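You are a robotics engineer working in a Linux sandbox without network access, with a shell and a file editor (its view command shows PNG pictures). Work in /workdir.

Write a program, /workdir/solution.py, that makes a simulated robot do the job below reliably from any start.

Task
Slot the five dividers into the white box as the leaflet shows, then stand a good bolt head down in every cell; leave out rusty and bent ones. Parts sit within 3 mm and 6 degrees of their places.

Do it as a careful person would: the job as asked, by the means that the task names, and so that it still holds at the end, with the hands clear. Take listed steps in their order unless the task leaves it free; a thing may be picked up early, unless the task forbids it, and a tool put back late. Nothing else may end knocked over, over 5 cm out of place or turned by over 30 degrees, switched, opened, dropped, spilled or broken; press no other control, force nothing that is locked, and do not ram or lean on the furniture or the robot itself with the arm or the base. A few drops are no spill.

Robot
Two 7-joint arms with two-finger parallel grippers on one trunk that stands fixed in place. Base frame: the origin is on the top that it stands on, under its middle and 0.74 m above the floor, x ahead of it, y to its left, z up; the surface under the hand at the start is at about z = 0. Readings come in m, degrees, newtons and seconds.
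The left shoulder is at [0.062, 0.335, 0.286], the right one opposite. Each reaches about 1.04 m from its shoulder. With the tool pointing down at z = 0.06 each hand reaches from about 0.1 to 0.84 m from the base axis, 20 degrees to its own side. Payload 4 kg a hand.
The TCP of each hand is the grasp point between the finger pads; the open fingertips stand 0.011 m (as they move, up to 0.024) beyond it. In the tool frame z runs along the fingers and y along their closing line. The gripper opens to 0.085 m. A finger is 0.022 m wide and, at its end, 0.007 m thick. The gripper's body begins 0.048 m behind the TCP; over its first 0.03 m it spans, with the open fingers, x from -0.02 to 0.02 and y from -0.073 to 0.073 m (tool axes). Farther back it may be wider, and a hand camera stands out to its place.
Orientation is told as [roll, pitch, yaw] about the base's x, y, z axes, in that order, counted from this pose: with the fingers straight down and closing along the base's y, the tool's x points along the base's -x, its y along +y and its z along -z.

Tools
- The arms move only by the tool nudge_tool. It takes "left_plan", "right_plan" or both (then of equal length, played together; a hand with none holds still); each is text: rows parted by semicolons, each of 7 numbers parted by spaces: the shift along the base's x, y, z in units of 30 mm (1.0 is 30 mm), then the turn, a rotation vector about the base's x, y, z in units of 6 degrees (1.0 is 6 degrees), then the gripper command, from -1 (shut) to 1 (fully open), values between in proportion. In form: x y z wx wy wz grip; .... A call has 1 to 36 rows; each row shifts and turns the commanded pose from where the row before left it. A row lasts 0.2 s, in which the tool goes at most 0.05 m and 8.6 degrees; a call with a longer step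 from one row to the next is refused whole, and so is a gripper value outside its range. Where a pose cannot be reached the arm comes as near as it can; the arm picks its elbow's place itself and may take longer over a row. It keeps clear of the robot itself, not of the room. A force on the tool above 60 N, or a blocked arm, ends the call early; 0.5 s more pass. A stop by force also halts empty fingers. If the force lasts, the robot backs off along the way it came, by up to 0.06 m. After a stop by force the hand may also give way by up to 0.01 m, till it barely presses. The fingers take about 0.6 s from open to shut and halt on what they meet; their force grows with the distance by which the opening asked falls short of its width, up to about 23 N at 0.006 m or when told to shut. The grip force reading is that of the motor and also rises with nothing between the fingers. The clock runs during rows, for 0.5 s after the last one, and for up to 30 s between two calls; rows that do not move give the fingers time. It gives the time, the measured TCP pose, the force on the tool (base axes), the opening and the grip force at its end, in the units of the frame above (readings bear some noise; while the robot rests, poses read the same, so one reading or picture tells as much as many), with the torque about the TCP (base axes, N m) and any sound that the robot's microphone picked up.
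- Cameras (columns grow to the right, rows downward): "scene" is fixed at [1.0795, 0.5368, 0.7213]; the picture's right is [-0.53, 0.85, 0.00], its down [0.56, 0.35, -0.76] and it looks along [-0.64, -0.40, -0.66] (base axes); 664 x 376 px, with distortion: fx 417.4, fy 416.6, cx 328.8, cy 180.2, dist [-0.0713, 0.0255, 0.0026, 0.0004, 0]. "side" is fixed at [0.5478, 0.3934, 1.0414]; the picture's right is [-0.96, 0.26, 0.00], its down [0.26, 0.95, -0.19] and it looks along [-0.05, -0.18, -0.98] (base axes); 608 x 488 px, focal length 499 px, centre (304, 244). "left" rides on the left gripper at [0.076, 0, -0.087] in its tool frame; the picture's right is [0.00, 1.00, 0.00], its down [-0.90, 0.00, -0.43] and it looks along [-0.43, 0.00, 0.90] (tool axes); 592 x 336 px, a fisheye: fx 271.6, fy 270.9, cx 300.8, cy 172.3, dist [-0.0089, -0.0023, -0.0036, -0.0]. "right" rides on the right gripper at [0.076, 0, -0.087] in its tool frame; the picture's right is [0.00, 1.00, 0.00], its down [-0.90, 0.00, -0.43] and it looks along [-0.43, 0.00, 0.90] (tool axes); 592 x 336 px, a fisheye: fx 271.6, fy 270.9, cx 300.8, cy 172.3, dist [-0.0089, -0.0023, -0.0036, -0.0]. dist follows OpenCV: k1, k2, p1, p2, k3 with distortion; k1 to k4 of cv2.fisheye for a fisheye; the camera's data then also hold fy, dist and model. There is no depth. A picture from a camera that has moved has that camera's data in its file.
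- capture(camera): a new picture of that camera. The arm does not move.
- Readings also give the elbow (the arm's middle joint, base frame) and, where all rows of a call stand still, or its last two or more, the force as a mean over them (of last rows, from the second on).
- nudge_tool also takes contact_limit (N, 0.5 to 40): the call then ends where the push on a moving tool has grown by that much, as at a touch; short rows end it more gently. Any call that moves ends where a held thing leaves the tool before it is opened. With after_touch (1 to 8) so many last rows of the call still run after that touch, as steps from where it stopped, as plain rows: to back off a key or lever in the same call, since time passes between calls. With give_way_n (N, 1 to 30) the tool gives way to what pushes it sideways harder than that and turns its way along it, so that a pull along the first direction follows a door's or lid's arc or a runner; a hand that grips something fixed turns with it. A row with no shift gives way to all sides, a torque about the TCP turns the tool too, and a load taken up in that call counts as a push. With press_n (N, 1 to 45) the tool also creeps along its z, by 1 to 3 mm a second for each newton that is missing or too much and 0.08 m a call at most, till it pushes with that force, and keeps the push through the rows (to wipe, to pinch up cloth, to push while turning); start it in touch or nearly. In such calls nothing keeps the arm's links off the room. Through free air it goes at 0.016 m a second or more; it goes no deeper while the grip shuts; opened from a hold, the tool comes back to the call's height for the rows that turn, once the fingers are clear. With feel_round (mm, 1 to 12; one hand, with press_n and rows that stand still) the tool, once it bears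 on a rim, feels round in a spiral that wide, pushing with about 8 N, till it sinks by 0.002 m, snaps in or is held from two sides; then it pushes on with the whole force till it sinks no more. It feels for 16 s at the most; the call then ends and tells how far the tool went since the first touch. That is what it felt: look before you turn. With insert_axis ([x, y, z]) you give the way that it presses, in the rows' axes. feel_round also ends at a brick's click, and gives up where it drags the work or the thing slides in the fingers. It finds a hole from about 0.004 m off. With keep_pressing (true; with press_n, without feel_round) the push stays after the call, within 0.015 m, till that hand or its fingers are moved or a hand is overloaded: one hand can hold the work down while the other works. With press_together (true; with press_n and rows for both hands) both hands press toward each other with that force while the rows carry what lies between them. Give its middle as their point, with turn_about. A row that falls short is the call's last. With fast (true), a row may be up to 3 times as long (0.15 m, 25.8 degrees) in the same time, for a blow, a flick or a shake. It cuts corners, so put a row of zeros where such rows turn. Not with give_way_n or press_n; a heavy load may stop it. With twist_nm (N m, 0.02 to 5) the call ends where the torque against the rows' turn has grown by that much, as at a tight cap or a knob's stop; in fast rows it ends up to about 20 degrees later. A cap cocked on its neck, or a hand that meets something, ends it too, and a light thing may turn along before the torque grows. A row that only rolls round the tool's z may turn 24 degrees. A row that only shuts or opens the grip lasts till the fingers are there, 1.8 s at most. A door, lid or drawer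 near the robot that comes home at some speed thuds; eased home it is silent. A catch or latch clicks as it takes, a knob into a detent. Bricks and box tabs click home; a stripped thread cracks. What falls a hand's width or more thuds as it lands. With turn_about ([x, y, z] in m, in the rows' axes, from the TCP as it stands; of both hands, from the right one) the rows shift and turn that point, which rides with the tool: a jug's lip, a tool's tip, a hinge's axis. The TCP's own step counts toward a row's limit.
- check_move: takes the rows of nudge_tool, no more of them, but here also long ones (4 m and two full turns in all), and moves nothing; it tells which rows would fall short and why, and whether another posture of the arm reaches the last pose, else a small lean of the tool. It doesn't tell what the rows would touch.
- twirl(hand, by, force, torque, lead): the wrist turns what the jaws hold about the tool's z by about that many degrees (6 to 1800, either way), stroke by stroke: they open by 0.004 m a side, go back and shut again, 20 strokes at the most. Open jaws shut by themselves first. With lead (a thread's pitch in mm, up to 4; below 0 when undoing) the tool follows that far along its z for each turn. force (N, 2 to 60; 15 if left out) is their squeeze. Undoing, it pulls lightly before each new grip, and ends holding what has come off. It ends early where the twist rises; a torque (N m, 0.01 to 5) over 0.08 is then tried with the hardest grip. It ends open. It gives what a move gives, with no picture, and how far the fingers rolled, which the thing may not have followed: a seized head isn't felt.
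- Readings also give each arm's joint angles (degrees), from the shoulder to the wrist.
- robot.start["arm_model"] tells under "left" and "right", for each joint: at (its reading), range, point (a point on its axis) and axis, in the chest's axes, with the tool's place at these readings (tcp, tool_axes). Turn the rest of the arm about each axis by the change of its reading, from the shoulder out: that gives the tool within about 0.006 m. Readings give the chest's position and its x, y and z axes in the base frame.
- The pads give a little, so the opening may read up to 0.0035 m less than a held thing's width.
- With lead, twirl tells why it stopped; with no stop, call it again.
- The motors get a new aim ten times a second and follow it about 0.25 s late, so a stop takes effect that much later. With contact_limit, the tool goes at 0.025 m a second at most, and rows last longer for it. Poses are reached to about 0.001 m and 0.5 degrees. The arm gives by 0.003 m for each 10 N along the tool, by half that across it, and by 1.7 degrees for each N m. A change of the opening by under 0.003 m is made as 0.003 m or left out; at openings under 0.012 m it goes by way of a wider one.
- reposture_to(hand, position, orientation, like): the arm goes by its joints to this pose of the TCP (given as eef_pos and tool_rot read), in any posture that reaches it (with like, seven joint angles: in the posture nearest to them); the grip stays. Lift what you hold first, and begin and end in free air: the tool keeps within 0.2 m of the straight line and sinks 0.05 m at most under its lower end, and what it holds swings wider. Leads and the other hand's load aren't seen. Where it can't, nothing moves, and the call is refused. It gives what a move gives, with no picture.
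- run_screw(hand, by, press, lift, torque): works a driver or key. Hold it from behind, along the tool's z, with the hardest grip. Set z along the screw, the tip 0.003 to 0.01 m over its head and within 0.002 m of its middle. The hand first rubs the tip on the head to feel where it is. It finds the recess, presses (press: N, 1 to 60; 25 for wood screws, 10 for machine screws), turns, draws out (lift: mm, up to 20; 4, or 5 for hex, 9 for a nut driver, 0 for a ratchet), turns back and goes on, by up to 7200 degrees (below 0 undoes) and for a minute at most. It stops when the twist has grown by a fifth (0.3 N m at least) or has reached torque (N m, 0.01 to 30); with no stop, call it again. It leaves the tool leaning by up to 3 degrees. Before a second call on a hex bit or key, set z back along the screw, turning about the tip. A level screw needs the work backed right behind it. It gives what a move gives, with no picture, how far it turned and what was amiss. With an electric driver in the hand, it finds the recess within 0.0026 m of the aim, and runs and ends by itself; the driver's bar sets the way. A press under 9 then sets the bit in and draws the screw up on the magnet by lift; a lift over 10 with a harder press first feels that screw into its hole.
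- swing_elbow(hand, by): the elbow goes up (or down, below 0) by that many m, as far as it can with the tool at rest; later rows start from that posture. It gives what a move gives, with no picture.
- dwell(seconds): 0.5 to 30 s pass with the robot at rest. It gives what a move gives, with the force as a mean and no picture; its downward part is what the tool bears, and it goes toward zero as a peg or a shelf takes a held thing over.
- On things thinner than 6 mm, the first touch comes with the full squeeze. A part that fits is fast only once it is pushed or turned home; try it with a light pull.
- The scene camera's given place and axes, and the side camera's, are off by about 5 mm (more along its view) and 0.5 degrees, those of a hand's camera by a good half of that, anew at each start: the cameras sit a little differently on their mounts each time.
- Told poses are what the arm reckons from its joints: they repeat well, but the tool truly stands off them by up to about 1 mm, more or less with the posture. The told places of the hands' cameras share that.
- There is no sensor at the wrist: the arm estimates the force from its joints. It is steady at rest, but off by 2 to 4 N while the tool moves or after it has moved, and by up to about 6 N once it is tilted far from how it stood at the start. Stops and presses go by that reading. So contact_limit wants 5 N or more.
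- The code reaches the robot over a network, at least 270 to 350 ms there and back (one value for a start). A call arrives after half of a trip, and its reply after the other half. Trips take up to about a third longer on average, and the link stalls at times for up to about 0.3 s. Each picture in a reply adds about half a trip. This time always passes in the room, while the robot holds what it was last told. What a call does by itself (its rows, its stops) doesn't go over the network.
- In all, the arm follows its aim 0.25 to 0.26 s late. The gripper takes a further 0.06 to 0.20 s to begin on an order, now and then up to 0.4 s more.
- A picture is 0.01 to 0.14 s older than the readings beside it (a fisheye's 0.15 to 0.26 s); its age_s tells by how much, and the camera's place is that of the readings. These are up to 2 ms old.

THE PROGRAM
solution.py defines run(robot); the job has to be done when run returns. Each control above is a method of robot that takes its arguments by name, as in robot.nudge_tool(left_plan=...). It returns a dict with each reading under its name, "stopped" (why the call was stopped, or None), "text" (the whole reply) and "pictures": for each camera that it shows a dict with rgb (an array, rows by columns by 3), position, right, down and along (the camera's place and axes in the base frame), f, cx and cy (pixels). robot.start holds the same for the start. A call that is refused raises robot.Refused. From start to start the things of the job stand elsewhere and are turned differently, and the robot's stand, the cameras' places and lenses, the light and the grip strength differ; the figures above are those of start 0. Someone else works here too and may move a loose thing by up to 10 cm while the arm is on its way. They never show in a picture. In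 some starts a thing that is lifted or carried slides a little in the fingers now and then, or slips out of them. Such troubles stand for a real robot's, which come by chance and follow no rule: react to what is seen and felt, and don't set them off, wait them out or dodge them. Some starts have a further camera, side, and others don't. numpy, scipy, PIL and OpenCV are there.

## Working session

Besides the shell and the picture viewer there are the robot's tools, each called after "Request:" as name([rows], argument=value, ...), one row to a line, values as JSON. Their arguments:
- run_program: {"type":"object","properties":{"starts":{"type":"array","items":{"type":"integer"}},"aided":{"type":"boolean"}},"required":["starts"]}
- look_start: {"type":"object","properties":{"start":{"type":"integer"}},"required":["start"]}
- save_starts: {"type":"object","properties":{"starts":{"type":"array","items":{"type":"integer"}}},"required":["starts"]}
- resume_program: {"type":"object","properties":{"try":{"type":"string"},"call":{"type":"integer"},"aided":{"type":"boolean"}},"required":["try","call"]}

Start 0 reads:
clock: 0.0
left_eef_pos: [0.451, 0.4593, 0.3225]
left_tool_rot: [-0.1, -0.1, 0.0]
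left_wrist_force: [0.0, 0.0, 0.0]
left_moment: [0.0, 0.0, 0.0]
left_grip_width: 0.0852
left_finger_force: 0.0
left_joint angles: [21.6, 18.7, 55.8, 88.5, -15.7, 81.0, -144.8]
left_elbow: [0.1931, 0.286, 0.6828]
right_eef_pos: [0.3762, 0.0118, 0.3665]
right_tool_rot: [0.0, 0.0, -0.1]
right_wrist_force: [0.0, 0.0, 0.0]
right_moment: [0.0, 0.0, 0.0]
right_grip_width: 0.0852
right_finger_force: 0.0
right_joint angles: [47.9, 21.0, 1.3, 69.4, -0.5, 89.6, 133.2]
right_elbow: [0.1651, -0.2211, 0.6779]
chest position: [-0.0001, -0.0, 0.2859]
chest axes: [[1.0, -0.0004, 0.0], [0.0004, 1.0, 0.0], [0.0, 0.0, 1.0]]
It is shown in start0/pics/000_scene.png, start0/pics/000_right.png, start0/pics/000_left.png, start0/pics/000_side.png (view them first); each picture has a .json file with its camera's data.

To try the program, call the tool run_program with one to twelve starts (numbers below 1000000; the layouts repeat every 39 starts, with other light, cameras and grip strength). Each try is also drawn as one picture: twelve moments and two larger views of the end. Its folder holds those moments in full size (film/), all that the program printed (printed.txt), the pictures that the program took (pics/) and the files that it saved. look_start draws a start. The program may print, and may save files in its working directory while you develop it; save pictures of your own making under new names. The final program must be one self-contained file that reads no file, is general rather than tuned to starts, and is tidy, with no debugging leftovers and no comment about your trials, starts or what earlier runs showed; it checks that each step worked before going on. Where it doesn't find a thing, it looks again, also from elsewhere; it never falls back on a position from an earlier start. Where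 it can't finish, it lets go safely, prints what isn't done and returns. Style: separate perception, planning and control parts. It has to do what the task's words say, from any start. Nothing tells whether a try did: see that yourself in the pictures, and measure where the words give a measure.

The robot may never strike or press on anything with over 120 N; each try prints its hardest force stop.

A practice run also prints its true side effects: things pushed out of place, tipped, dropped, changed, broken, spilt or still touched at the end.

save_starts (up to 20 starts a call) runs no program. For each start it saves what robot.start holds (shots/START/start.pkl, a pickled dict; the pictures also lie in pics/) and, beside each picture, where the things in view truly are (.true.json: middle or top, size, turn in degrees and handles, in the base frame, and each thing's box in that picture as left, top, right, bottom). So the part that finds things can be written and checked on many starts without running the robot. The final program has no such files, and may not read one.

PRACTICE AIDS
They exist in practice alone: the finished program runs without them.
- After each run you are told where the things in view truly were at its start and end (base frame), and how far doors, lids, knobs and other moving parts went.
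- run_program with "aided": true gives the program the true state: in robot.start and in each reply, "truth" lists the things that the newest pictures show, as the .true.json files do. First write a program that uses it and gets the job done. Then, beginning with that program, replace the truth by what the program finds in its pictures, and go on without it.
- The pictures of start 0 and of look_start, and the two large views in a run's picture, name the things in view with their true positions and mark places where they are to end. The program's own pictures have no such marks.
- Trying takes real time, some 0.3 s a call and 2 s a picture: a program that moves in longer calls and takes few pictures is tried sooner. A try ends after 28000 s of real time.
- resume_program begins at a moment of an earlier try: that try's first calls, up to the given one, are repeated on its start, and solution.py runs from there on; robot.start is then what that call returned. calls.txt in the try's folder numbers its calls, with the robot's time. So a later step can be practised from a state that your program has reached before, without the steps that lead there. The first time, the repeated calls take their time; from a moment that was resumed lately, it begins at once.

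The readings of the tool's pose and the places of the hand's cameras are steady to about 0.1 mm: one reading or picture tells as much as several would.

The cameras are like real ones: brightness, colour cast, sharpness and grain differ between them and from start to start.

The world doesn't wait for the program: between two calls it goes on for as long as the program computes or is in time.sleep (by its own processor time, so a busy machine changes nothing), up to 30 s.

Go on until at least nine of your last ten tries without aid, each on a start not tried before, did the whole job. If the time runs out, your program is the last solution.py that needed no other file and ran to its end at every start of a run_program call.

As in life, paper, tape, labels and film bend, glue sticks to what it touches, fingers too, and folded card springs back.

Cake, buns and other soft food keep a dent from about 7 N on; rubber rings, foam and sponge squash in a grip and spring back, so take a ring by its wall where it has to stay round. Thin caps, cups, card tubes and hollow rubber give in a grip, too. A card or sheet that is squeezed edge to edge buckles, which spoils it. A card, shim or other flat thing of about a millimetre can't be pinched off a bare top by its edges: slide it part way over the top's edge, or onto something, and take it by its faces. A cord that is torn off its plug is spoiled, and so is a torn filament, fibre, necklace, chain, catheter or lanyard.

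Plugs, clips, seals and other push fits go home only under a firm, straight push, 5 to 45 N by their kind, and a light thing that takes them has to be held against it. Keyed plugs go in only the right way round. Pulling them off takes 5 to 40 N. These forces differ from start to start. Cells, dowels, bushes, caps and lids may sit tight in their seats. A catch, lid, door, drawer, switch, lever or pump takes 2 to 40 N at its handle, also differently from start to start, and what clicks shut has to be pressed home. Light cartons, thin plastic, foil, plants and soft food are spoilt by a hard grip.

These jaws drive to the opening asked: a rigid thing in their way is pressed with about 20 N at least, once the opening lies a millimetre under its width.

```bash
cd /workdir; ls -laR . | head -50; for f in start0/pics/*.json; do echo $f; cat $f; echo; done; nproc; free -g; python3 -c "import cv2, scipy, numpy, sys; print(cv2.__version__, scipy.__version__, numpy.__version__, sys.version)"
```

```text
.:
total 16
drwxr-xr-x  4 agent agent 4096 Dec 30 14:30 .
drwxr-xr-x 22 root  root  4096 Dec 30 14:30 ..
drwxr-xr-x  2 agent agent 4096 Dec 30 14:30 pics
drwxr-xr-x  3 agent agent 4096 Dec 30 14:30 start0

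./pics:
total 8
drwxr-xr-x 2 agent agent 4096 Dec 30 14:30 .
drwxr-xr-x 4 agent agent 4096 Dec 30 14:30 ..

./start0:
total 12
drwxr-xr-x 3 agent agent 4096 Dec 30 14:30 .
drwxr-xr-x 4 agent agent 4096 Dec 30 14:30 ..
drwxr-xr-x 2 agent agent 4096 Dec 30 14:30 pics

./start0/pics:
total 1524
drwxr-xr-x 2 agent agent   4096 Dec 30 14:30 .
drwxr-xr-x 3 agent agent   4096 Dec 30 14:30 ..
-rw-r--r-- 1 agent agent    271 Jan  1  1970 000_left.json
-rw-r--r-- 1 agent agent 326512 Jan  1  1970 000_left.png
-rw-r--r-- 1 agent agent    273 Jan  1  1970 000_right.json
-rw-r--r-- 1 agent agent 275339 Jan  1  1970 000_right.png
-rw-r--r-- 1 agent agent    276 Jan  1  1970 000_scene.json
-rw-r--r-- 1 agent agent 435951 Jan  1  1970 000_scene.png
-rw-r--r-- 1 agent agent    198 Jan  1  1970 000_side.json
-rw-r--r-- 1 agent agent 489797 Jan  1  1970 000_side.png
start0/pics/000_left.json
{"position": [0.3747, 0.461, 0.4085], "right": [-0.0009, 1.0, -0.0013], "down": [0.9024, 0.0014, 0.4309], "along": [0.4309, -0.0008, -0.9024], "f": 271.6, "cx": 300.8, "cy": 172.3, "fy": 270.9, "dist": [-0.0089, -0.0023, -0.0036, -0.0], "model": "fisheye", "age_s": 0.18}
start0/pics/000_right.json
{"position": [0.2997, 0.0132, 0.4539], "right": [0.0015, 1.0, -0.0001], "down": [0.9031, -0.0014, 0.4295], "along": [0.4295, -0.0008, -0.9031], "f": 271.6, "cx": 300.8, "cy": 172.3, "fy": 270.9, "dist": [-0.0089, -0.0023, -0.0036, -0.0], "model": "fisheye", "age_s": 0.238}
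start0/pics/000_scene.json
{"position": [1.0795, 0.5368, 0.7213], "right": [-0.5312, 0.8473, 0.0], "down": [0.5555, 0.3483, -0.7551], "along": [-0.6397, -0.4011, -0.6556], "f": 417.4, "cx": 328.8, "cy": 180.2, "fy": 416.6, "dist": [-0.0713, 0.0255, 0.0026, 0.0004, 0], "model": "radial", "age_s": 0.037}
start0/pics/000_side.json
{"position": [0.5478, 0.3934, 1.0414], "right": [-0.9645, 0.2639, 0.0], "down": [0.2591, 0.9469, -0.1905], "along": [-0.0503, -0.1837, -0.9817], "f": 499.0, "cx": 304.0, "cy": 244.0, "age_s": 0.068}
2
               total        used        free      shared  buff/cache   available
Mem:               3           0           3           0           0           3
Swap:              0           0           0
4.12.0 1.16.1 2.3.5 3.13.15 (main, Aug  5 2026, 12:25:43) [GCC 15.3.0]
```

View /workdir/start0/pics/000_scene.png

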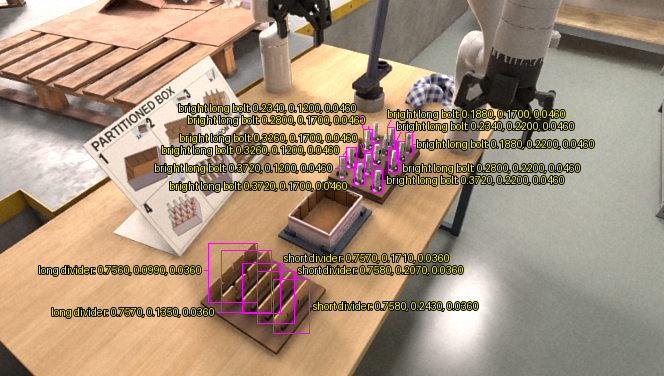

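View /workdir/start0/pics/000_right.png

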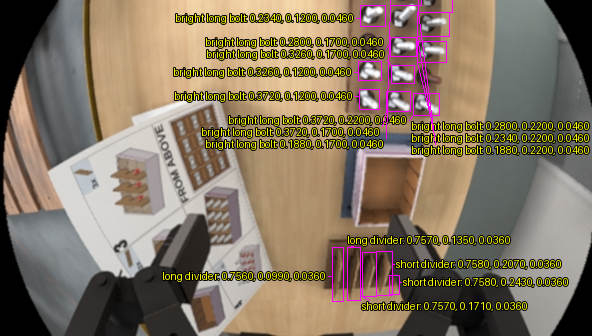

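View /workdir/start0/pics/000_left.png

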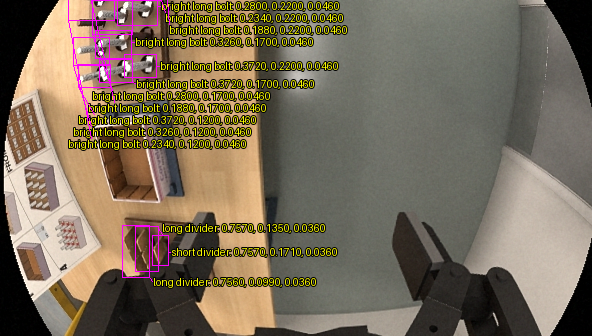

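View /workdir/start0/pics/000_side.png

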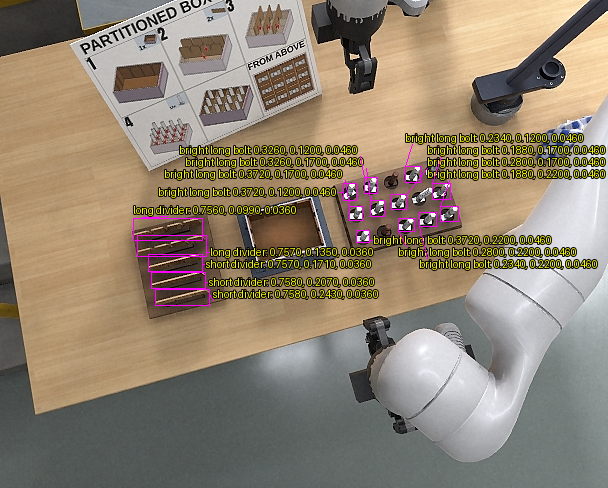

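Request:
save_starts(starts=[0,1,2,3,4,5,6,7,8,9,10,11,12,13,14,15,16,17,18,19])

```text
shots/0: start.pkl, pics/000_scene.true.json, pics/000_right.true.json, pics/000_left.true.json, pics/000_side.true.json
shots/1: start.pkl, pics/000_scene.true.json, pics/000_right.true.json, pics/000_left.true.json, pics/000_side.true.json
shots/2: start.pkl, pics/000_scene.true.json, pics/000_right.true.json, pics/000_left.true.json, pics/000_side.true.json
shots/3: start.pkl, pics/000_scene.true.json, pics/000_right.true.json, pics/000_left.true.json, pics/000_side.true.json
shots/4: start.pkl, pics/000_scene.true.json, pics/000_right.true.json, pics/000_left.true.json, pics/000_side.true.json
shots/5: start.pkl, pics/000_scene.true.json, pics/000_right.true.json, pics/000_left.true.json, pics/000_side.true.json
shots/6: start.pkl, pics/000_scene.true.json, pics/000_right.true.json, pics/000_left.true.json, pics/000_side.true.json
shots/7: start.pkl, pics/000_scene.true.json, pics/000_right.true.json, pics/000_left.true.json, pics/000_side.true.json
shots/8: start.pkl, pics/000_scene.true.json, pics/000_right.true.json, pics/000_left.true.json, pics/000_side.true.json
shots/9: start.pkl, pics/000_scene.true.json, pics/000_right.true.json, pics/000_left.true.json, pics/000_side.true.json
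shots/10: start.pkl, pics/000_scene.true.json, pics/000_right.true.json, pics/000_left.true.json, pics/000_side.true.json
shots/11: start.pkl, pics/000_scene.true.json, pics/000_right.true.json, pics/000_left.true.json, pics/000_side.true.json
shots/12: start.pkl, pics/000_scene.true.json, pics/000_right.true.json, pics/000_left.true.json, pics/000_side.true.json
shots/13: start.pkl, pics/000_scene.true.json, pics/000_right.true.json, pics/000_left.true.json, pics/000_side.true.json
shots/14: start.pkl, pics/000_scene.true.json, pics/000_right.true.json, pics/000_left.true.json, pics/000_side.true.json
shots/15: start.pkl, pics/000_scene.true.json, pics/000_right.true.json, pics/000_left.true.json, pics/000_side.true.json
shots/16: start.pkl, pics/000_scene.true.json, pics/000_right.true.json, pics/000_left.true.json, pics/000_side.true.json
shots/17: start.pkl, pics/000_scene.true.json, pics/000_right.true.json, pics/000_left.true.json, pics/000_side.true.json
shots/18: start.pkl, pics/000_scene.true.json, pics/000_right.true.json, pics/000_left.true.json, pics/000_side.true.json
shots/19: start.pkl, pics/000_scene.true.json, pics/000_right.true.json, pics/000_left.true.json, pics/000_side.true.json
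```

Request:
save_starts(starts=[20,21,22,23,24,25,26,27,28,29,30,31,32,33,34,35,36,37,38])

```text
shots/20: start.pkl, pics/000_scene.true.json, pics/000_right.true.json, pics/000_left.true.json, pics/000_side.true.json
shots/21: start.pkl, pics/000_scene.true.json, pics/000_right.true.json, pics/000_left.true.json, pics/000_side.true.json
shots/22: start.pkl, pics/000_scene.true.json, pics/000_right.true.json, pics/000_left.true.json, pics/000_side.true.json
shots/23: start.pkl, pics/000_scene.true.json, pics/000_right.true.json, pics/000_left.true.json, pics/000_side.true.json
shots/24: start.pkl, pics/000_scene.true.json, pics/000_right.true.json, pics/000_left.true.json, pics/000_side.true.json
shots/25: start.pkl, pics/000_scene.true.json, pics/000_right.true.json, pics/000_left.true.json, pics/000_side.true.json
shots/26: start.pkl, pics/000_scene.true.json, pics/000_right.true.json, pics/000_left.true.json, pics/000_side.true.json
shots/27: start.pkl, pics/000_scene.true.json, pics/000_right.true.json, pics/000_left.true.json, pics/000_side.true.json
shots/28: start.pkl, pics/000_scene.true.json, pics/000_right.true.json, pics/000_left.true.json, pics/000_side.true.json
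shots/29: start.pkl, pics/000_scene.true.json, pics/000_right.true.json, pics/000_left.true.json, pics/000_side.true.json
shots/30: start.pkl, pics/000_scene.true.json, pics/000_right.true.json, pics/000_left.true.json, pics/000_side.true.json
shots/31: start.pkl, pics/000_scene.true.json, pics/000_right.true.json, pics/000_left.true.json, pics/000_side.true.json
shots/32: start.pkl, pics/000_scene.true.json, pics/000_right.true.json, pics/000_left.true.json, pics/000_side.true.json
shots/33: start.pkl, pics/000_scene.true.json, pics/000_right.true.json, pics/000_left.true.json, pics/000_side.true.json
shots/34: start.pkl, pics/000_scene.true.json, pics/000_right.true.json, pics/000_left.true.json, pics/000_side.true.json
shots/35: start.pkl, pics/000_scene.true.json, pics/000_right.true.json, pics/000_left.true.json, pics/000_side.true.json
shots/36: start.pkl, pics/000_scene.true.json, pics/000_right.true.json, pics/000_left.true.json, pics/000_side.true.json
shots/37: start.pkl, pics/000_scene.true.json, pics/000_right.true.json, pics/000_left.true.json, pics/000_side.true.json
shots/38: start.pkl, pics/000_scene.true.json, pics/000_right.true.json, pics/000_left.true.json, pics/000_side.true.json
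```

```bash
cd /workdir; ls shots/0 shots/0/pics; python3 -c "
import json
d=json.load(open('shots/0/pics/000_side.true.json'))
for t in (d if isinstance(d,list) else d.items()): print(t)
"
python3 -c "
import pickle
d=pickle.load(open('shots/0/start.pkl','rb'))
for k,v in d.items():
    if k=='pictures':
        for c,p in v.items(): print(c,{a:(b if a!='rgb' else b.shape) for a,b in p.items()})
    else: print(k,repr(v))
"
```

```text
shots/0:
pics
start.pkl

shots/0/pics:
000_left.json
000_left.png
000_left.true.json
000_right.json
000_right.png
000_right.true.json
000_scene.json
000_scene.png
000_scene.true.json
000_side.json
000_side.png
000_side.true.json
('time_s', 0.0)
('things', [{'name': 'short divider', 'centre': [0.758, 0.243, 0.036], 'size': [0.101, 0.003, 0.048], 'yaw': 179.0, 'tilt': 0, 'foot_top_z': [0.012, 0.06], 'box': [155, 289, 209, 305]}, {'name': 'short divider', 'centre': [0.758, 0.207, 0.036], 'size': [0.101, 0.003, 0.048], 'yaw': 179.0, 'tilt': 0, 'foot_top_z': [0.012, 0.06], 'box': [151, 272, 205, 288]}, {'name': 'short divider', 'centre': [0.757, 0.171, 0.036], 'size': [0.101, 0.003, 0.048], 'yaw': 179.0, 'tilt': 0, 'foot_top_z': [0.012, 0.06], 'box': [148, 254, 202, 271]}, {'name': 'long divider', 'centre': [0.757, 0.135, 0.036], 'size': [0.134, 0.003, 0.048], 'yaw': 179.0, 'tilt': 0, 'foot_top_z': [0.012, 0.06], 'box': [137, 235, 206, 256]}, {'name': 'long divider', 'centre': [0.756, 0.099, 0.036], 'size': [0.134, 0.003, 0.048], 'yaw': 179.0, 'tilt': 0, 'foot_top_z': [0.012, 0.06], 'box': [133, 218, 202, 240]}, {'name': 'bright long bolt', 'centre': [0.372, 0.22, 0.046], 'size': [0.026, 0.012, 0.068], 'yaw': 169.0, 'tilt': 0, 'foot_top_z': [0.012, 0.08], 'box': [356, 230, 369, 242]}, {'name': 'bright long bolt', 'centre': [0.28, 0.22, 0.046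], 'size': [0.026, 0.012, 0.068], 'yaw': 162.0, 'tilt': 0, 'foot_top_z': [0.012, 0.08], 'box': [398, 218, 414, 231]}, {'name': 'bright long bolt', 'centre': [0.234, 0.22, 0.046], 'size': [0.026, 0.012, 0.068], 'yaw': 170.0, 'tilt': 0, 'foot_top_z': [0.012, 0.08], 'box': [419, 212, 436, 226]}, {'name': 'bright long bolt', 'centre': [0.188, 0.22, 0.046], 'size': [0.026, 0.012, 0.068], 'yaw': -168.0, 'tilt': 0, 'foot_top_z': [0.012, 0.08], 'box': [440, 206, 458, 221]}, {'name': 'bright long bolt', 'centre': [0.372, 0.17, 0.046], 'size': [0.026, 0.012, 0.068], 'yaw': 167.0, 'tilt': 0, 'foot_top_z': [0.012, 0.08], 'box': [349, 206, 362, 220]}, {'name': 'bright long bolt', 'centre': [0.326, 0.17, 0.046], 'size': [0.026, 0.012, 0.068], 'yaw': -170.0, 'tilt': 0, 'foot_top_z': [0.012, 0.08], 'box': [370, 200, 384, 216]}, {'name': 'bright long bolt', 'centre': [0.28, 0.17, 0.046], 'size': [0.026, 0.012, 0.068], 'yaw': 169.0, 'tilt': 0, 'foot_top_z': [0.012, 0.08], 'box': [391, 194, 406, 209]}, {'name': 'bright long bolt', 'centre': [0.188, 0.17, 0.046], 'size': [0.026, 0.012, 0.068], 'yaw': -179.0, 'tilt': 0, 'foot_top_z': [0.012, 0.08], 'box': [432, 183, 450, 199]}, {'name': 'bright long bolt', 'centre': [0.372, 0.12, 0.046], 'size': [0.026, 0.012, 0.068], 'yaw': -161.0, 'tilt': 0, 'foot_top_z': [0.012, 0.08], 'box': [343, 183, 356, 200]}, {'name': 'bright long bolt', 'centre': [0.326, 0.12, 0.046], 'size': [0.026, 0.012, 0.068], 'yaw': 155.0, 'tilt': 0, 'foot_top_z': [0.012, 0.08], 'box': [364, 177, 377, 193]}, {'name': 'bright long bolt', 'centre': [0.234, 0.12, 0.046], 'size': [0.026, 0.012, 0.068], 'yaw': 161.0, 'tilt': 0, 'foot_top_z': [0.012, 0.08], 'box': [405, 166, 420, 182]}])
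stopped None
text 'clock: 0.0\nleft_eef_pos: [0.451, 0.4593, 0.3225]\nleft_tool_rot: [-0.1, -0.1, 0.0]\nleft_wrist_force: [0.0, 0.0, 0.0]\nleft_moment: [0.0, 0.0, 0.0]\nleft_grip_width: 0.0852\nleft_finger_force: 0.0\nleft_joint angles: [21.6, 18.7, 55.8, 88.5, -15.7, 81.0, -144.8]\nleft_elbow: [0.1931, 0.286, 0.6828]\nright_eef_pos: [0.3762, 0.0118, 0.3665]\nright_tool_rot: [0.0, 0.0, -0.1]\nright_wrist_force: [0.0, 0.0, 0.0]\nright_moment: [0.0, 0.0, 0.0]\nright_grip_width: 0.0852\nright_finger_force: 0.0\nright_joint angles: [47.9, 21.0, 1.3, 69.4, -0.5, 89.6, 133.2]\nright_elbow: [0.1651, -0.2211, 0.6779]\nchest position: [-0.0001, -0.0, 0.2859]\nchest axes: [[1.0, -0.0004, 0.0], [0.0004, 1.0, 0.0], [0.0, 0.0, 1.0]]'
clock 0.0
left_eef_pos [0.451, 0.4593, 0.3225]
left_tool_rot [-0.1, -0.1, 0.0]
left_wrist_force [0.0, 0.0, 0.0]
left_moment [0.0, 0.0, 0.0]
left_grip_width 0.0852
left_finger_force 0.0
left_joint angles [21.6, 18.7, 55.8, 88.5, -15.7, 81.0, -144.8]
left_elbow [0.1931, 0.286, 0.6828]
right_eef_pos [0.3762, 0.0118, 0.3665]
right_tool_rot [0.0, 0.0, -0.1]
right_wrist_force [0.0, 0.0, 0.0]
right_moment [0.0, 0.0, 0.0]
right_grip_width 0.0852
right_finger_force 0.0
right_joint angles [47.9, 21.0, 1.3, 69.4, -0.5, 89.6, 133.2]
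right_elbow [0.1651, -0.2211, 0.6779]
chest position [-0.0001, -0.0, 0.2859]
chest axes [[1.0, -0.0004, 0.0], [0.0004, 1.0, 0.0], [0.0, 0.0, 1.0]]
scene {'position': array([1.0795, 0.5368, 0.7213]), 'right': array([-0.5312,  0.8473,  0.    ]), 'down': array([ 0.5555,  0.3483, -0.7551]), 'along': array([-0.6397, -0.4011, -0.6556]), 'f': 417.4, 'cx': 328.8, 'cy': 180.2, 'fy': 416.6, 'dist': array([-0.0713,  0.0255,  0.0026,  0.0004,  0.    ]), 'model': 'radial', 'age_s': 0.037, 'rgb': (376, 664, 3)}
right {'position': array([0.2997, 0.0132, 0.4539]), 'right': array([ 1.5e-03,  1.0e+00, -1.0e-04]), 'down': array([ 0.9031, -0.0014,  0.4295]), 'along': array([ 4.295e-01, -8.000e-04, -9.031e-01]), 'f': 271.6, 'cx': 300.8, 'cy': 172.3, 'fy': 270.9, 'dist': array([-0.0089, -0.0023, -0.0036, -0.    ]), 'model': 'fisheye', 'age_s': 0.238, 'rgb': (336, 592, 3)}
left {'position': array([0.3747, 0.461 , 0.4085]), 'right': array([-9.0e-04,  1.0e+00, -1.3e-03]), 'down': array([0.9024, 0.0014, 0.4309]), 'along': array([ 4.309e-01, -8.000e-04, -9.024e-01]), 'f': 271.6, 'cx': 300.8, 'cy': 172.3, 'fy': 270.9, 'dist': array([-0.0089, -0.0023, -0.0036, -0.    ]), 'model': 'fisheye', 'age_s': 0.18, 'rgb': (336, 592, 3)}
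side {'position': array([0.5478, 0.3934, 1.0414]), 'right': array([-0.9645,  0.2639,  0.    ]), 'down': array([ 0.2591,  0.9469, -0.1905]), 'along': array([-0.0503, -0.1837, -0.9817]), 'f': 499.0, 'cx': 304.0, 'cy': 244.0, 'age_s': 0.068, 'rgb': (488, 608, 3)}
arm_model {'left': {'at': [21.62, 18.71, 55.84, 88.51, -15.68, 81.02, -144.77], 'range': [[-175.0, 175.0], [-126.0, 126.0], [-175.0, 175.0], [2.0, 145.0], [-175.0, 175.0], [-117.0, 117.0], [-175.0, 175.0]], 'point': [[0.06, 0.33, -0.1283], [0.062, 0.335, 0.0], [0.1271, 0.3161, 0.1993], [0.1931, 0.286, 0.3969], [0.3646, 0.3997, 0.3628], [0.4502, 0.4599, 0.3463], [0.4505, 0.4596, 0.1788]], 'axis': [[0.0, 0.0, -1.0], [0.3685, 0.9296, 0.0], [0.2982, -0.1182, 0.9472], [-0.5217, 0.8108, 0.2654], [0.8068, 0.57, -0.1555], [-0.5772, 0.8166, -0.0015], [0.0013, -0.0009, -1.0]], 'slides': [False, False, False, False, False, False, False], 'tcp': [0.4507, 0.4595, 0.0368], 'tool_axes': [[-1.0, -0.0004, -0.0013], [-0.0004, 1.0, -0.0009], [0.0013, -0.0009, -1.0]]}, 'right': {'at': [47.89, 21.04, 1.28, 69.41, -0.46, 89.55, 133.2], 'range': [[-175.0, 175.0], [-126.0, 126.0], [-175.0, 175.0], [2.0, 145.0], [-175.0, 175.0], [-117.0, 117.0], [-175.0, 175.0]], 'point': [[0.06, -0.33, -0.1283], [0.064, -0.3336, 0.0], [0.1194, -0.2818, 0.1964], [0.1654, -0.2214, 0.3927], [0.3037, -0.0654, 0.391], [0.3763, 0.0118, 0.3902], [0.3761, 0.0119, 0.2227]], 'axis': [[0.0, 0.0, 1.0], [-0.7419, 0.6706, 0.0], [-0.2408, -0.2664, -0.9333], [-0.7277, 0.6859, -0.008], [-0.6859, -0.7276, 0.0078], [-0.7276, 0.686, 0.0], [0.0, 0.0, 1.0]], 'slides': [False, False, False, False, False, False, False], 'tcp': [0.3761, 0.0119, 0.0807], 'tool_axes': [[-1.0, 0.002, 0.0], [0.002, 1.0, 0.0], [0.0, 0.0, -1.0]]}}
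```

```bash
cd /workdir; mkdir -p dev view; cat > dev/montage.py <<'EOF'
import pickle, numpy as np, cv2, sys
def load(s): return pickle.load(open(f'/workdir/shots/{s}/start.pkl','rb'))
cam=sys.argv[1]; starts=list(map(int,sys.argv[3:]))
ims=[]
for s in starts:
    d=load(s)
    if cam not in d['pictures']: continue
    im=d['pictures'][cam]['rgb'][:,:,::-1].copy()
    cv2.putText(im,str(s),(5,25),0,0.9,(0,255,0),2)
    ims.append(im)
H=max(i.shape[0] for i in ims);W=max(i.shape[1] for i in ims)
ims=[cv2.copyMakeBorder(i,0,H-i.shape[0],0,W-i.shape[1],0) for i in ims]
while len(ims)%3: ims.append(ims[0]*0)
cv2.imwrite(sys.argv[2],np.vstack([np.hstack(ims[i:i+3]) for i in range(0,len(ims),3)]))
EOF
python3 dev/montage.py scene view/a.png 0 1 2 3 4 5 6 7 8 9 10 11
python3 - <<'EOF'
import pickle,json,glob,numpy as np
for s in range(39):
    d=pickle.load(open(f'/workdir/shots/{s}/start.pkl','rb'))
    th={}
    for f in glob.glob(f'/workdir/shots/{s}/pics/*.true.json'):
        for t in json.load(open(f))['things']:
            th[(t['name'],tuple(t['centre']))]=t
    names={}
    for (n,c),t in th.items(): names.setdefault(n,[]).append(t)
    print(s,list(d['pictures']),d['left_eef_pos'],d['right_eef_pos'],d['chest position'], {c:p['rgb'].shape[:2] for c,p in d['pictures'].items()})
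    for n,ts in names.items():
        print('    ',n,len(ts),np.mean([t['centre'] for t in ts],0).round(3),ts[0]['size'],ts[0]['yaw'],ts[0]['foot_top_z'])
EOF
```

```text
0 ['scene', 'right', 'left', 'side'] [0.451, 0.4593, 0.3225] [0.3762, 0.0118, 0.3665] [-0.0001, -0.0, 0.2859] {'scene': (376, 664), 'right': (336, 592), 'left': (336, 592), 'side': (488, 608)}
     short divider 3 [0.758 0.207 0.036] [0.101, 0.003, 0.048] 179.0 [0.012, 0.06]
     long divider 2 [0.756 0.117 0.036] [0.134, 0.003, 0.048] 179.0 [0.012, 0.06]
     bright long bolt 11 [0.288 0.175 0.046] [0.026, 0.012, 0.068] 169.0 [0.012, 0.08]
1 ['scene', 'right', 'left', 'side'] [0.4653, 0.2804, 0.3404] [0.4549, -0.0679, 0.2623] [0.0, -0.0001, 0.2857] {'scene': (376, 664), 'right': (336, 592), 'left': (336, 592), 'side': (488, 608)}
     short divider 3 [ 0.554 -0.189  0.036] [0.101, 0.003, 0.048] 102.0 [0.012, 0.06]
     long divider 2 [ 0.466 -0.207  0.036] [0.134, 0.003, 0.048] 102.0 [0.012, 0.06]
     bright long bolt 11 [0.525 0.262 0.046] [0.026, 0.012, 0.068] 79.0 [0.012, 0.08]
2 ['scene', 'right', 'left', 'side'] [0.4391, 0.5005, 0.3411] [0.3755, -0.0238, 0.2835] [0.0001, 0.0001, 0.2859] {'scene': (376, 664), 'right': (336, 592), 'left': (336, 592), 'side': (488, 608)}
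     short divider 3 [0.741 0.201 0.036] [0.101, 0.003, 0.048] -178.0 [0.012, 0.06]
     long divider 2 [0.744 0.111 0.036] [0.134, 0.003, 0.048] -178.0 [0.012, 0.06]
     bright long bolt 11 [0.288 0.175 0.046] [0.026, 0.012, 0.068] 169.0 [0.012, 0.08]
3 ['scene', 'right', 'left', 'side'] [0.4331, 0.4129, 0.266] [0.3751, 0.0289, 0.3573] [-0.0001, 0.0, 0.2856] {'scene': (376, 664), 'right': (336, 592), 'left': (336, 592), 'side': (488, 608)}
     short divider 3 [0.72  0.208 0.036] [0.101, 0.003, 0.048] -172.0 [0.012, 0.06]
     long divider 2 [0.732 0.119 0.036] [0.134, 0.003, 0.048] -172.0 [0.012, 0.06]
     bright long bolt 11 [0.288 0.175 0.046] [0.026, 0.012, 0.068] 169.0 [0.012, 0.08]
4 ['scene', 'right', 'left', 'side'] [0.4119, 0.4725, 0.2799] [0.3756, 0.0126, 0.279] [0.0002, 0.0001, 0.2856] {'scene': (376, 664), 'right': (336, 592), 'left': (336, 592), 'side': (488, 608)}
     short divider 3 [0.756 0.206 0.036] [0.101, 0.003, 0.048] 177.0 [0.012, 0.06]
     long divider 2 [0.751 0.116 0.036] [0.134, 0.003, 0.048] 177.0 [0.012, 0.06]
     bright long bolt 11 [0.288 0.175 0.046] [0.026, 0.012, 0.068] 169.0 [0.012, 0.08]
5 ['scene', 'right', 'left', 'side'] [0.4703, 0.4518, 0.3675] [0.3757, -0.0228, 0.2802] [0.0001, 0.0, 0.2859] {'scene': (376, 664), 'right': (336, 592), 'left': (336, 592), 'side': (488, 608)}
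     short divider 3 [0.724 0.204 0.036] [0.101, 0.003, 0.048] 179.0 [0.012, 0.06]
     long divider 2 [0.722 0.114 0.036] [0.134, 0.003, 0.048] 179.0 [0.012, 0.06]
     bright long bolt 11 [0.288 0.175 0.046] [0.026, 0.012, 0.068] 169.0 [0.012, 0.08]
6 ['scene', 'right', 'left', 'side'] [0.409, 0.476, 0.3638] [0.3761, -0.0058, 0.3654] [-0.0002, -0.0001, 0.2859] {'scene': (376, 664), 'right': (336, 592), 'left': (336, 592), 'side': (488, 608)}
     short divider 3 [0.748 0.187 0.036] [0.101, 0.003, 0.048] -177.0 [0.012, 0.06]
     long divider 2 [0.753 0.097 0.036] [0.134, 0.003, 0.048] -177.0 [0.012, 0.06]
     bright long bolt 11 [0.288 0.175 0.046] [0.026, 0.012, 0.068] 169.0 [0.012, 0.08]
7 ['scene', 'right', 'left', 'side'] [0.4529, 0.3001, 0.3181] [0.4442, -0.1186, 0.2796] [0.0001, 0.0001, 0.2859] {'scene': (376, 664), 'right': (336, 592), 'left': (336, 592), 'side': (488, 608)}
     short divider 3 [ 0.561 -0.208  0.036] [0.101, 0.003, 0.048] 72.0 [0.012, 0.06]
     long divider 2 [ 0.476 -0.18   0.036] [0.134, 0.003, 0.048] 72.0 [0.012, 0.06]
     bright long bolt 11 [0.525 0.262 0.046] [0.026, 0.012, 0.068] 79.0 [0.012, 0.08]
8 ['scene', 'right', 'left', 'side'] [0.4176, 0.452, 0.303] [0.3759, 0.0164, 0.327] [-0.0001, 0.0001, 0.2857] {'scene': (376, 664), 'right': (336, 592), 'left': (336, 592), 'side': (488, 608)}
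     short divider 3 [0.751 0.193 0.036] [0.101, 0.003, 0.048] -177.0 [0.012, 0.06]
     long divider 2 [0.755 0.103 0.036] [0.134, 0.003, 0.048] -177.0 [0.012, 0.06]
     bright long bolt 11 [0.288 0.175 0.046] [0.026, 0.012, 0.068] 169.0 [0.012, 0.08]
9 ['scene', 'right', 'left', 'side'] [0.4678, 0.4408, 0.3404] [0.3762, -0.0222, 0.3418] [-0.0002, -0.0, 0.2859] {'scene': (376, 664), 'right': (336, 592), 'left': (336, 592), 'side': (488, 608)}
     short divider 3 [0.73  0.206 0.036] [0.101, 0.003, 0.048] 180.0 [0.012, 0.06]
     long divider 2 [0.73  0.116 0.036] [0.134, 0.003, 0.048] 180.0 [0.012, 0.06]
     bright long bolt 11 [0.288 0.175 0.046] [0.026, 0.012, 0.068] 169.0 [0.012, 0.08]
10 ['scene', 'right', 'left', 'side'] [0.4887, 0.2392, 0.3059] [0.4311, -0.1597, 0.3378] [-0.0001, -0.0, 0.2859] {'scene': (376, 664), 'right': (336, 592), 'left': (336, 592), 'side': (488, 608)}
     short divider 3 [ 0.324 -0.169  0.036] [0.101, 0.003, 0.048] 48.0 [0.012, 0.06]
     long divider 2 [ 0.258 -0.108  0.036] [0.134, 0.003, 0.048] 48.0 [0.012, 0.06]
     bright long bolt 11 [0.627 0.168 0.046] [0.026, 0.012, 0.068] 34.0 [0.012, 0.08]
11 ['scene', 'right', 'left', 'side'] [0.4021, 0.3666, 0.3352] [0.376, -0.0151, 0.2726] [-0.0002, -0.0001, 0.2857] {'scene': (376, 664), 'right': (336, 592), 'left': (336, 592), 'side': (488, 608)}
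     short divider 3 [ 0.591 -0.078  0.036] [0.101, 0.003, 0.048] 139.0 [0.012, 0.06]
     long divider 2 [ 0.533 -0.147  0.036] [0.134, 0.003, 0.048] 139.0 [0.012, 0.06]
     bright long bolt 11 [0.257 0.202 0.046] [0.026, 0.012, 0.068] 124.0 [0.012, 0.08]
12 ['scene', 'right', 'left', 'side'] [0.4735, 0.5107, 0.3505] [0.376, 0.0194, 0.2979] [0.0, -0.0, 0.2858] {'scene': (376, 664), 'right': (336, 592), 'left': (336, 592), 'side': (488, 608)}
     short divider 3 [0.728 0.184 0.036] [0.101, 0.003, 0.048] -172.0 [0.012, 0.06]
     long divider 2 [0.74  0.095 0.036] [0.134, 0.003, 0.048] -172.0 [0.012, 0.06]
     bright long bolt 11 [0.288 0.175 0.046] [0.026, 0.012, 0.068] 169.0 [0.012, 0.08]
13 ['scene', 'right', 'left', 'side'] [0.4451, 0.4221, 0.3368] [0.3761, 0.0009, 0.2613] [-0.0, 0.0001, 0.2857] {'scene': (376, 664), 'right': (336, 592), 'left': (336, 592), 'side': (488, 608)}
     short divider 3 [0.729 0.204 0.036] [0.101, 0.003, 0.048] 175.0 [0.012, 0.06]
     long divider 2 [0.721 0.114 0.036] [0.134, 0.003, 0.048] 175.0 [0.012, 0.06]
     bright long bolt 11 [0.288 0.175 0.046] [0.026, 0.012, 0.068] 169.0 [0.012, 0.08]
14 ['scene', 'right', 'left', 'side'] [0.4317, 0.3306, 0.3059] [0.3748, -0.0331, 0.3564] [0.0001, 0.0001, 0.2857] {'scene': (376, 664), 'right': (336, 592), 'left': (336, 592), 'side': (488, 608)}
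     short divider 3 [ 0.556 -0.168  0.036] [0.101, 0.003, 0.048] 89.0 [0.012, 0.06]
     long divider 2 [ 0.466 -0.166  0.036] [0.134, 0.003, 0.048] 89.0 [0.012, 0.06]
     bright long bolt 11 [0.525 0.262 0.046] [0.026, 0.012, 0.068] 79.0 [0.012, 0.08]
15 ['scene', 'right', 'left', 'side'] [0.3927, 0.3757, 0.3278] [0.3763, -0.0145, 0.3309] [-0.0, 0.0001, 0.2859] {'scene': (376, 664), 'right': (336, 592), 'left': (336, 592), 'side': (488, 608)}
     short divider 3 [0.727 0.188 0.036] [0.101, 0.003, 0.048] 180.0 [0.012, 0.06]
     long divider 2 [0.727 0.098 0.036] [0.134, 0.003, 0.048] 180.0 [0.012, 0.06]
     bright long bolt 11 [0.288 0.175 0.046] [0.026, 0.012, 0.068] 169.0 [0.012, 0.08]
16 ['scene', 'right', 'left', 'side'] [0.4594, 0.3899, 0.2635] [0.4479, -0.1036, 0.2612] [-0.0, -0.0, 0.286] {'scene': (376, 664), 'right': (336, 592), 'left': (336, 592), 'side': (488, 608)}
     short divider 3 [ 0.535 -0.191  0.036] [0.101, 0.003, 0.048] 99.0 [0.012, 0.06]
     long divider 2 [ 0.446 -0.205  0.036] [0.134, 0.003, 0.048] 99.0 [0.012, 0.06]
     bright long bolt 11 [0.525 0.262 0.046] [0.026, 0.012, 0.068] 79.0 [0.012, 0.08]
17 ['scene', 'right', 'left', 'side'] [0.4889, 0.4731, 0.3244] [0.3748, -0.0274, 0.3483] [-0.0001, -0.0001, 0.2858] {'scene': (376, 664), 'right': (336, 592), 'left': (336, 592), 'side': (488, 608)}
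     short divider 3 [0.739 0.205 0.036] [0.101, 0.003, 0.048] -173.0 [0.012, 0.06]
     long divider 2 [0.749 0.115 0.036] [0.134, 0.003, 0.048] -173.0 [0.012, 0.06]
     bright long bolt 11 [0.288 0.175 0.046] [0.026, 0.012, 0.068] 169.0 [0.012, 0.08]
18 ['scene', 'right', 'left', 'side'] [0.4873, 0.5314, 0.288] [0.3759, 0.0155, 0.2879] [-0.0, 0.0001, 0.2859] {'scene': (376, 664), 'right': (336, 592), 'left': (336, 592), 'side': (488, 608)}
     short divider 3 [0.751 0.202 0.036] [0.101, 0.003, 0.048] 176.0 [0.012, 0.06]
     long divider 2 [0.745 0.112 0.036] [0.134, 0.003, 0.048] 176.0 [0.012, 0.06]
     bright long bolt 11 [0.288 0.175 0.046] [0.026, 0.012, 0.068] 169.0 [0.012, 0.08]
19 ['scene', 'right', 'left', 'side'] [0.4377, 0.3222, 0.2646] [0.4521, -0.0808, 0.2768] [0.0002, 0.0, 0.2858] {'scene': (376, 664), 'right': (336, 592), 'left': (336, 592), 'side': (488, 608)}
     short divider 3 [ 0.51  -0.152  0.036] [0.101, 0.003, 0.048] 91.0 [0.012, 0.06]
     long divider 2 [ 0.42  -0.154  0.036] [0.134, 0.003, 0.048] 91.0 [0.012, 0.06]
     bright long bolt 11 [0.475 0.312 0.046] [0.026, 0.012, 0.068] 79.0 [0.012, 0.08]
20 ['scene', 'right', 'left', 'side'] [0.3938, 0.428, 0.2933] [0.3762, -0.0078, 0.3007] [-0.0001, 0.0, 0.2857] {'scene': (376, 664), 'right': (336, 592), 'left': (336, 592), 'side': (488, 608)}
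     short divider 3 [0.741 0.209 0.036] [0.101, 0.003, 0.048] -175.0 [0.012, 0.06]
     long divider 2 [0.748 0.119 0.036] [0.134, 0.003, 0.048] -175.0 [0.012, 0.06]
     bright long bolt 11 [0.288 0.175 0.046] [0.026, 0.012, 0.068] 169.0 [0.012, 0.08]
21 ['scene', 'right', 'left', 'side'] [0.454, 0.3751, 0.3572] [0.3762, -0.01, 0.3312] [0.0001, 0.0002, 0.2856] {'scene': (376, 664), 'right': (336, 592), 'left': (336, 592), 'side': (488, 608)}
     short divider 3 [ 0.482 -0.139  0.036] [0.101, 0.003, 0.048] 82.0 [0.012, 0.06]
     long divider 2 [ 0.392 -0.126  0.036] [0.134, 0.003, 0.048] 82.0 [0.012, 0.06]
     bright long bolt 11 [0.475 0.312 0.046] [0.026, 0.012, 0.068] 79.0 [0.012, 0.08]
22 ['scene', 'right', 'left', 'side'] [0.5619, 0.4346, 0.2652] [0.3763, -0.0019, 0.3068] [-0.0, 0.0, 0.2858] {'scene': (376, 664), 'right': (336, 592), 'left': (336, 592), 'side': (488, 608)}
     short divider 3 [ 0.5   -0.128  0.036] [0.101, 0.003, 0.048] 104.0 [0.012, 0.06]
     long divider 2 [ 0.412 -0.149  0.036] [0.134, 0.003, 0.048] 104.0 [0.012, 0.06]
     bright long bolt 11 [0.475 0.312 0.046] [0.026, 0.012, 0.068] 79.0 [0.012, 0.08]
23 ['scene', 'right', 'left', 'side'] [0.4589, 0.4338, 0.313] [0.3745, -0.0364, 0.2993] [-0.0001, 0.0, 0.2858] {'scene': (376, 664), 'right': (336, 592), 'left': (336, 592), 'side': (488, 608)}
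     short divider 3 [0.723 0.216 0.036] [0.101, 0.003, 0.048] -174.0 [0.012, 0.06]
     long divider 2 [0.733 0.126 0.036] [0.134, 0.003, 0.048] -174.0 [0.012, 0.06]
     bright long bolt 11 [0.288 0.175 0.046] [0.026, 0.012, 0.068] 169.0 [0.012, 0.08]
24 ['scene', 'right', 'left', 'side'] [0.5046, 0.3111, 0.2763] [0.447, -0.1077, 0.3069] [0.0001, 0.0001, 0.2859] {'scene': (376, 664), 'right': (336, 592), 'left': (336, 592), 'side': (488, 608)}
     short divider 3 [ 0.534 -0.234  0.036] [0.101, 0.003, 0.048] 82.0 [0.012, 0.06]
     long divider 2 [ 0.446 -0.22   0.036] [0.134, 0.003, 0.048] 82.0 [0.012, 0.06]
     bright long bolt 11 [0.525 0.212 0.046] [0.026, 0.012, 0.068] 79.0 [0.012, 0.08]
25 ['scene', 'right', 'left', 'side'] [0.4493, 0.3622, 0.369] [0.3736, -0.0388, 0.3184] [0.0001, -0.0, 0.2858] {'scene': (376, 664), 'right': (336, 592), 'left': (336, 592), 'side': (488, 608)}
     short divider 3 [ 0.55  -0.181  0.036] [0.101, 0.003, 0.048] 102.0 [0.012, 0.06]
     long divider 2 [ 0.462 -0.2    0.036] [0.134, 0.003, 0.048] 102.0 [0.012, 0.06]
     bright long bolt 11 [0.525 0.262 0.046] [0.026, 0.012, 0.068] 79.0 [0.012, 0.08]
26 ['scene', 'right', 'left', 'side'] [0.4644, 0.4909, 0.3239] [0.3758, 0.0121, 0.3631] [0.0, 0.0001, 0.2859] {'scene': (376, 664), 'right': (336, 592), 'left': (336, 592), 'side': (488, 608)}
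     short divider 3 [0.729 0.214 0.036] [0.101, 0.003, 0.048] -166.0 [0.012, 0.06]
     long divider 2 [0.752 0.127 0.036] [0.134, 0.003, 0.048] -166.0 [0.012, 0.06]
     bright long bolt 11 [0.288 0.175 0.046] [0.026, 0.012, 0.068] 169.0 [0.012, 0.08]
27 ['scene', 'right', 'left', 'side'] [0.4353, 0.4427, 0.3703] [0.3754, -0.0275, 0.3068] [-0.0, -0.0, 0.2857] {'scene': (376, 664), 'right': (336, 592), 'left': (336, 592), 'side': (488, 608)}
     short divider 3 [0.759 0.211 0.036] [0.101, 0.003, 0.048] 174.0 [0.012, 0.06]
     long divider 2 [0.75  0.121 0.036] [0.134, 0.003, 0.048] 174.0 [0.012, 0.06]
     bright long bolt 11 [0.287 0.169 0.046] [0.026, 0.012, 0.068] 169.0 [0.012, 0.08]
28 ['scene', 'right', 'left', 'side'] [0.5078, 0.4031, 0.291] [0.3737, -0.0478, 0.3521] [-0.0003, -0.0, 0.2858] {'scene': (376, 664), 'right': (336, 592), 'left': (336, 592), 'side': (488, 608)}
     short divider 3 [ 0.599 -0.107  0.036] [0.101, 0.003, 0.048] 128.0 [0.012, 0.06]
     long divider 2 [ 0.528 -0.162  0.036] [0.134, 0.003, 0.048] 128.0 [0.012, 0.06]
     bright long bolt 11 [0.257 0.202 0.046] [0.026, 0.012, 0.068] 124.0 [0.012, 0.08]
29 ['scene', 'right', 'left', 'side'] [0.4774, 0.4064, 0.369] [0.3749, 0.0224, 0.3224] [-0.0001, -0.0001, 0.2858] {'scene': (376, 664), 'right': (336, 592), 'left': (336, 592), 'side': (488, 608)}
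     short divider 3 [0.746 0.208 0.036] [0.101, 0.003, 0.048] 179.0 [0.012, 0.06]
     long divider 2 [0.745 0.118 0.036] [0.134, 0.003, 0.048] 179.0 [0.012, 0.06]
     bright long bolt 11 [0.288 0.175 0.046] [0.026, 0.012, 0.068] 169.0 [0.012, 0.08]
30 ['scene', 'right', 'left', 'side'] [0.4322, 0.408, 0.2876] [0.3759, -0.0216, 0.277] [0.0001, -0.0001, 0.2857] {'scene': (376, 664), 'right': (336, 592), 'left': (336, 592), 'side': (488, 608)}
     short divider 3 [ 0.555 -0.128  0.036] [0.101, 0.003, 0.048] 101.0 [0.012, 0.06]
     long divider 2 [ 0.466 -0.144  0.036] [0.134, 0.003, 0.048] 101.0 [0.012, 0.06]
     bright long bolt 11 [0.525 0.312 0.046] [0.026, 0.012, 0.068] 79.0 [0.012, 0.08]
31 ['scene', 'right', 'left', 'side'] [0.5179, 0.4785, 0.2685] [0.3758, -0.0199, 0.2711] [-0.0001, -0.0001, 0.286] {'scene': (376, 664), 'right': (336, 592), 'left': (336, 592), 'side': (488, 608)}
     short divider 3 [0.746 0.195 0.036] [0.101, 0.003, 0.048] 165.0 [0.012, 0.06]
     long divider 2 [0.722 0.108 0.036] [0.134, 0.003, 0.048] 165.0 [0.012, 0.06]
     bright long bolt 11 [0.288 0.175 0.046] [0.026, 0.012, 0.068] 169.0 [0.012, 0.08]
32 ['scene', 'right', 'left', 'side'] [0.4132, 0.4379, 0.3063] [0.3751, -0.0272, 0.3227] [-0.0001, 0.0001, 0.2859] {'scene': (376, 664), 'right': (336, 592), 'left': (336, 592), 'side': (488, 608)}
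     short divider 3 [0.739 0.215 0.036] [0.101, 0.003, 0.048] -179.0 [0.012, 0.06]
     long divider 2 [0.742 0.125 0.036] [0.134, 0.003, 0.048] -179.0 [0.012, 0.06]
     bright long bolt 11 [0.288 0.175 0.046] [0.026, 0.012, 0.068] 169.0 [0.012, 0.08]
33 ['scene', 'right', 'left', 'side'] [0.5133, 0.4423, 0.3091] [0.3761, 0.0221, 0.3509] [-0.0002, -0.0001, 0.2859] {'scene': (376, 664), 'right': (336, 592), 'left': (336, 592), 'side': (488, 608)}
     short divider 3 [0.729 0.187 0.036] [0.101, 0.003, 0.048] -165.0 [0.012, 0.06]
     long divider 2 [0.752 0.1   0.036] [0.134, 0.003, 0.048] -165.0 [0.012, 0.06]
     bright long bolt 11 [0.288 0.175 0.046] [0.026, 0.012, 0.068] 169.0 [0.012, 0.08]
34 ['scene', 'right', 'left', 'side'] [0.3976, 0.3712, 0.3345] [0.4567, -0.0555, 0.3681] [-0.0, 0.0001, 0.2859] {'scene': (376, 664), 'right': (336, 592), 'left': (336, 592), 'side': (488, 608)}
     short divider 3 [0.754 0.182 0.036] [0.101, 0.003, 0.048] -178.0 [0.012, 0.06]
     long divider 2 [0.758 0.092 0.036] [0.134, 0.003, 0.048] -178.0 [0.012, 0.06]
     bright long bolt 11 [0.288 0.175 0.046] [0.026, 0.012, 0.068] 169.0 [0.012, 0.08]
35 ['scene', 'right', 'left', 'side'] [0.3956, 0.3729, 0.3098] [0.3757, -0.0208, 0.2736] [-0.0001, -0.0, 0.2857] {'scene': (376, 664), 'right': (336, 592), 'left': (336, 592), 'side': (488, 608)}
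     short divider 3 [0.739 0.203 0.036] [0.101, 0.003, 0.048] -164.0 [0.012, 0.06]
     long divider 2 [0.764 0.116 0.036] [0.134, 0.003, 0.048] -164.0 [0.012, 0.06]
     bright long bolt 11 [0.288 0.175 0.046] [0.026, 0.012, 0.068] 169.0 [0.012, 0.08]
36 ['scene', 'right', 'left', 'side'] [0.4226, 0.3422, 0.3229] [0.3762, -0.0017, 0.3302] [-0.0, -0.0, 0.2859] {'scene': (376, 664), 'right': (336, 592), 'left': (336, 592), 'side': (488, 608)}
     short divider 3 [0.746 0.211 0.036] [0.101, 0.003, 0.048] 178.0 [0.012, 0.06]
     long divider 2 [0.744 0.121 0.036] [0.134, 0.003, 0.048] 178.0 [0.012, 0.06]
     bright long bolt 11 [0.288 0.175 0.046] [0.026, 0.012, 0.068] 169.0 [0.012, 0.08]
37 ['scene', 'right', 'left', 'side'] [0.4202, 0.3455, 0.3237] [0.4522, -0.0825, 0.2665] [0.0, 0.0, 0.2857] {'scene': (376, 664), 'right': (336, 592), 'left': (336, 592), 'side': (488, 608)}
     short divider 3 [ 0.562 -0.209  0.036] [0.101, 0.003, 0.048] 89.0 [0.012, 0.06]
     long divider 2 [ 0.472 -0.208  0.036] [0.134, 0.003, 0.048] 89.0 [0.012, 0.06]
     bright long bolt 11 [0.525 0.262 0.046] [0.026, 0.012, 0.068] 79.0 [0.012, 0.08]
38 ['scene', 'right', 'left', 'side'] [0.3543, 0.2928, 0.3499] [0.3753, 0.0221, 0.3492] [-0.0, 0.0001, 0.2859] {'scene': (376, 664), 'right': (336, 592), 'left': (336, 592), 'side': (488, 608)}
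     short divider 3 [0.752 0.2   0.036] [0.101, 0.003, 0.048] 178.0 [0.012, 0.06]
     long divider 2 [0.748 0.11  0.036] [0.134, 0.003, 0.048] 178.0 [0.012, 0.06]
     bright long bolt 11 [0.288 0.175 0.046] [0.026, 0.012, 0.068] 169.0 [0.012, 0.08]
```

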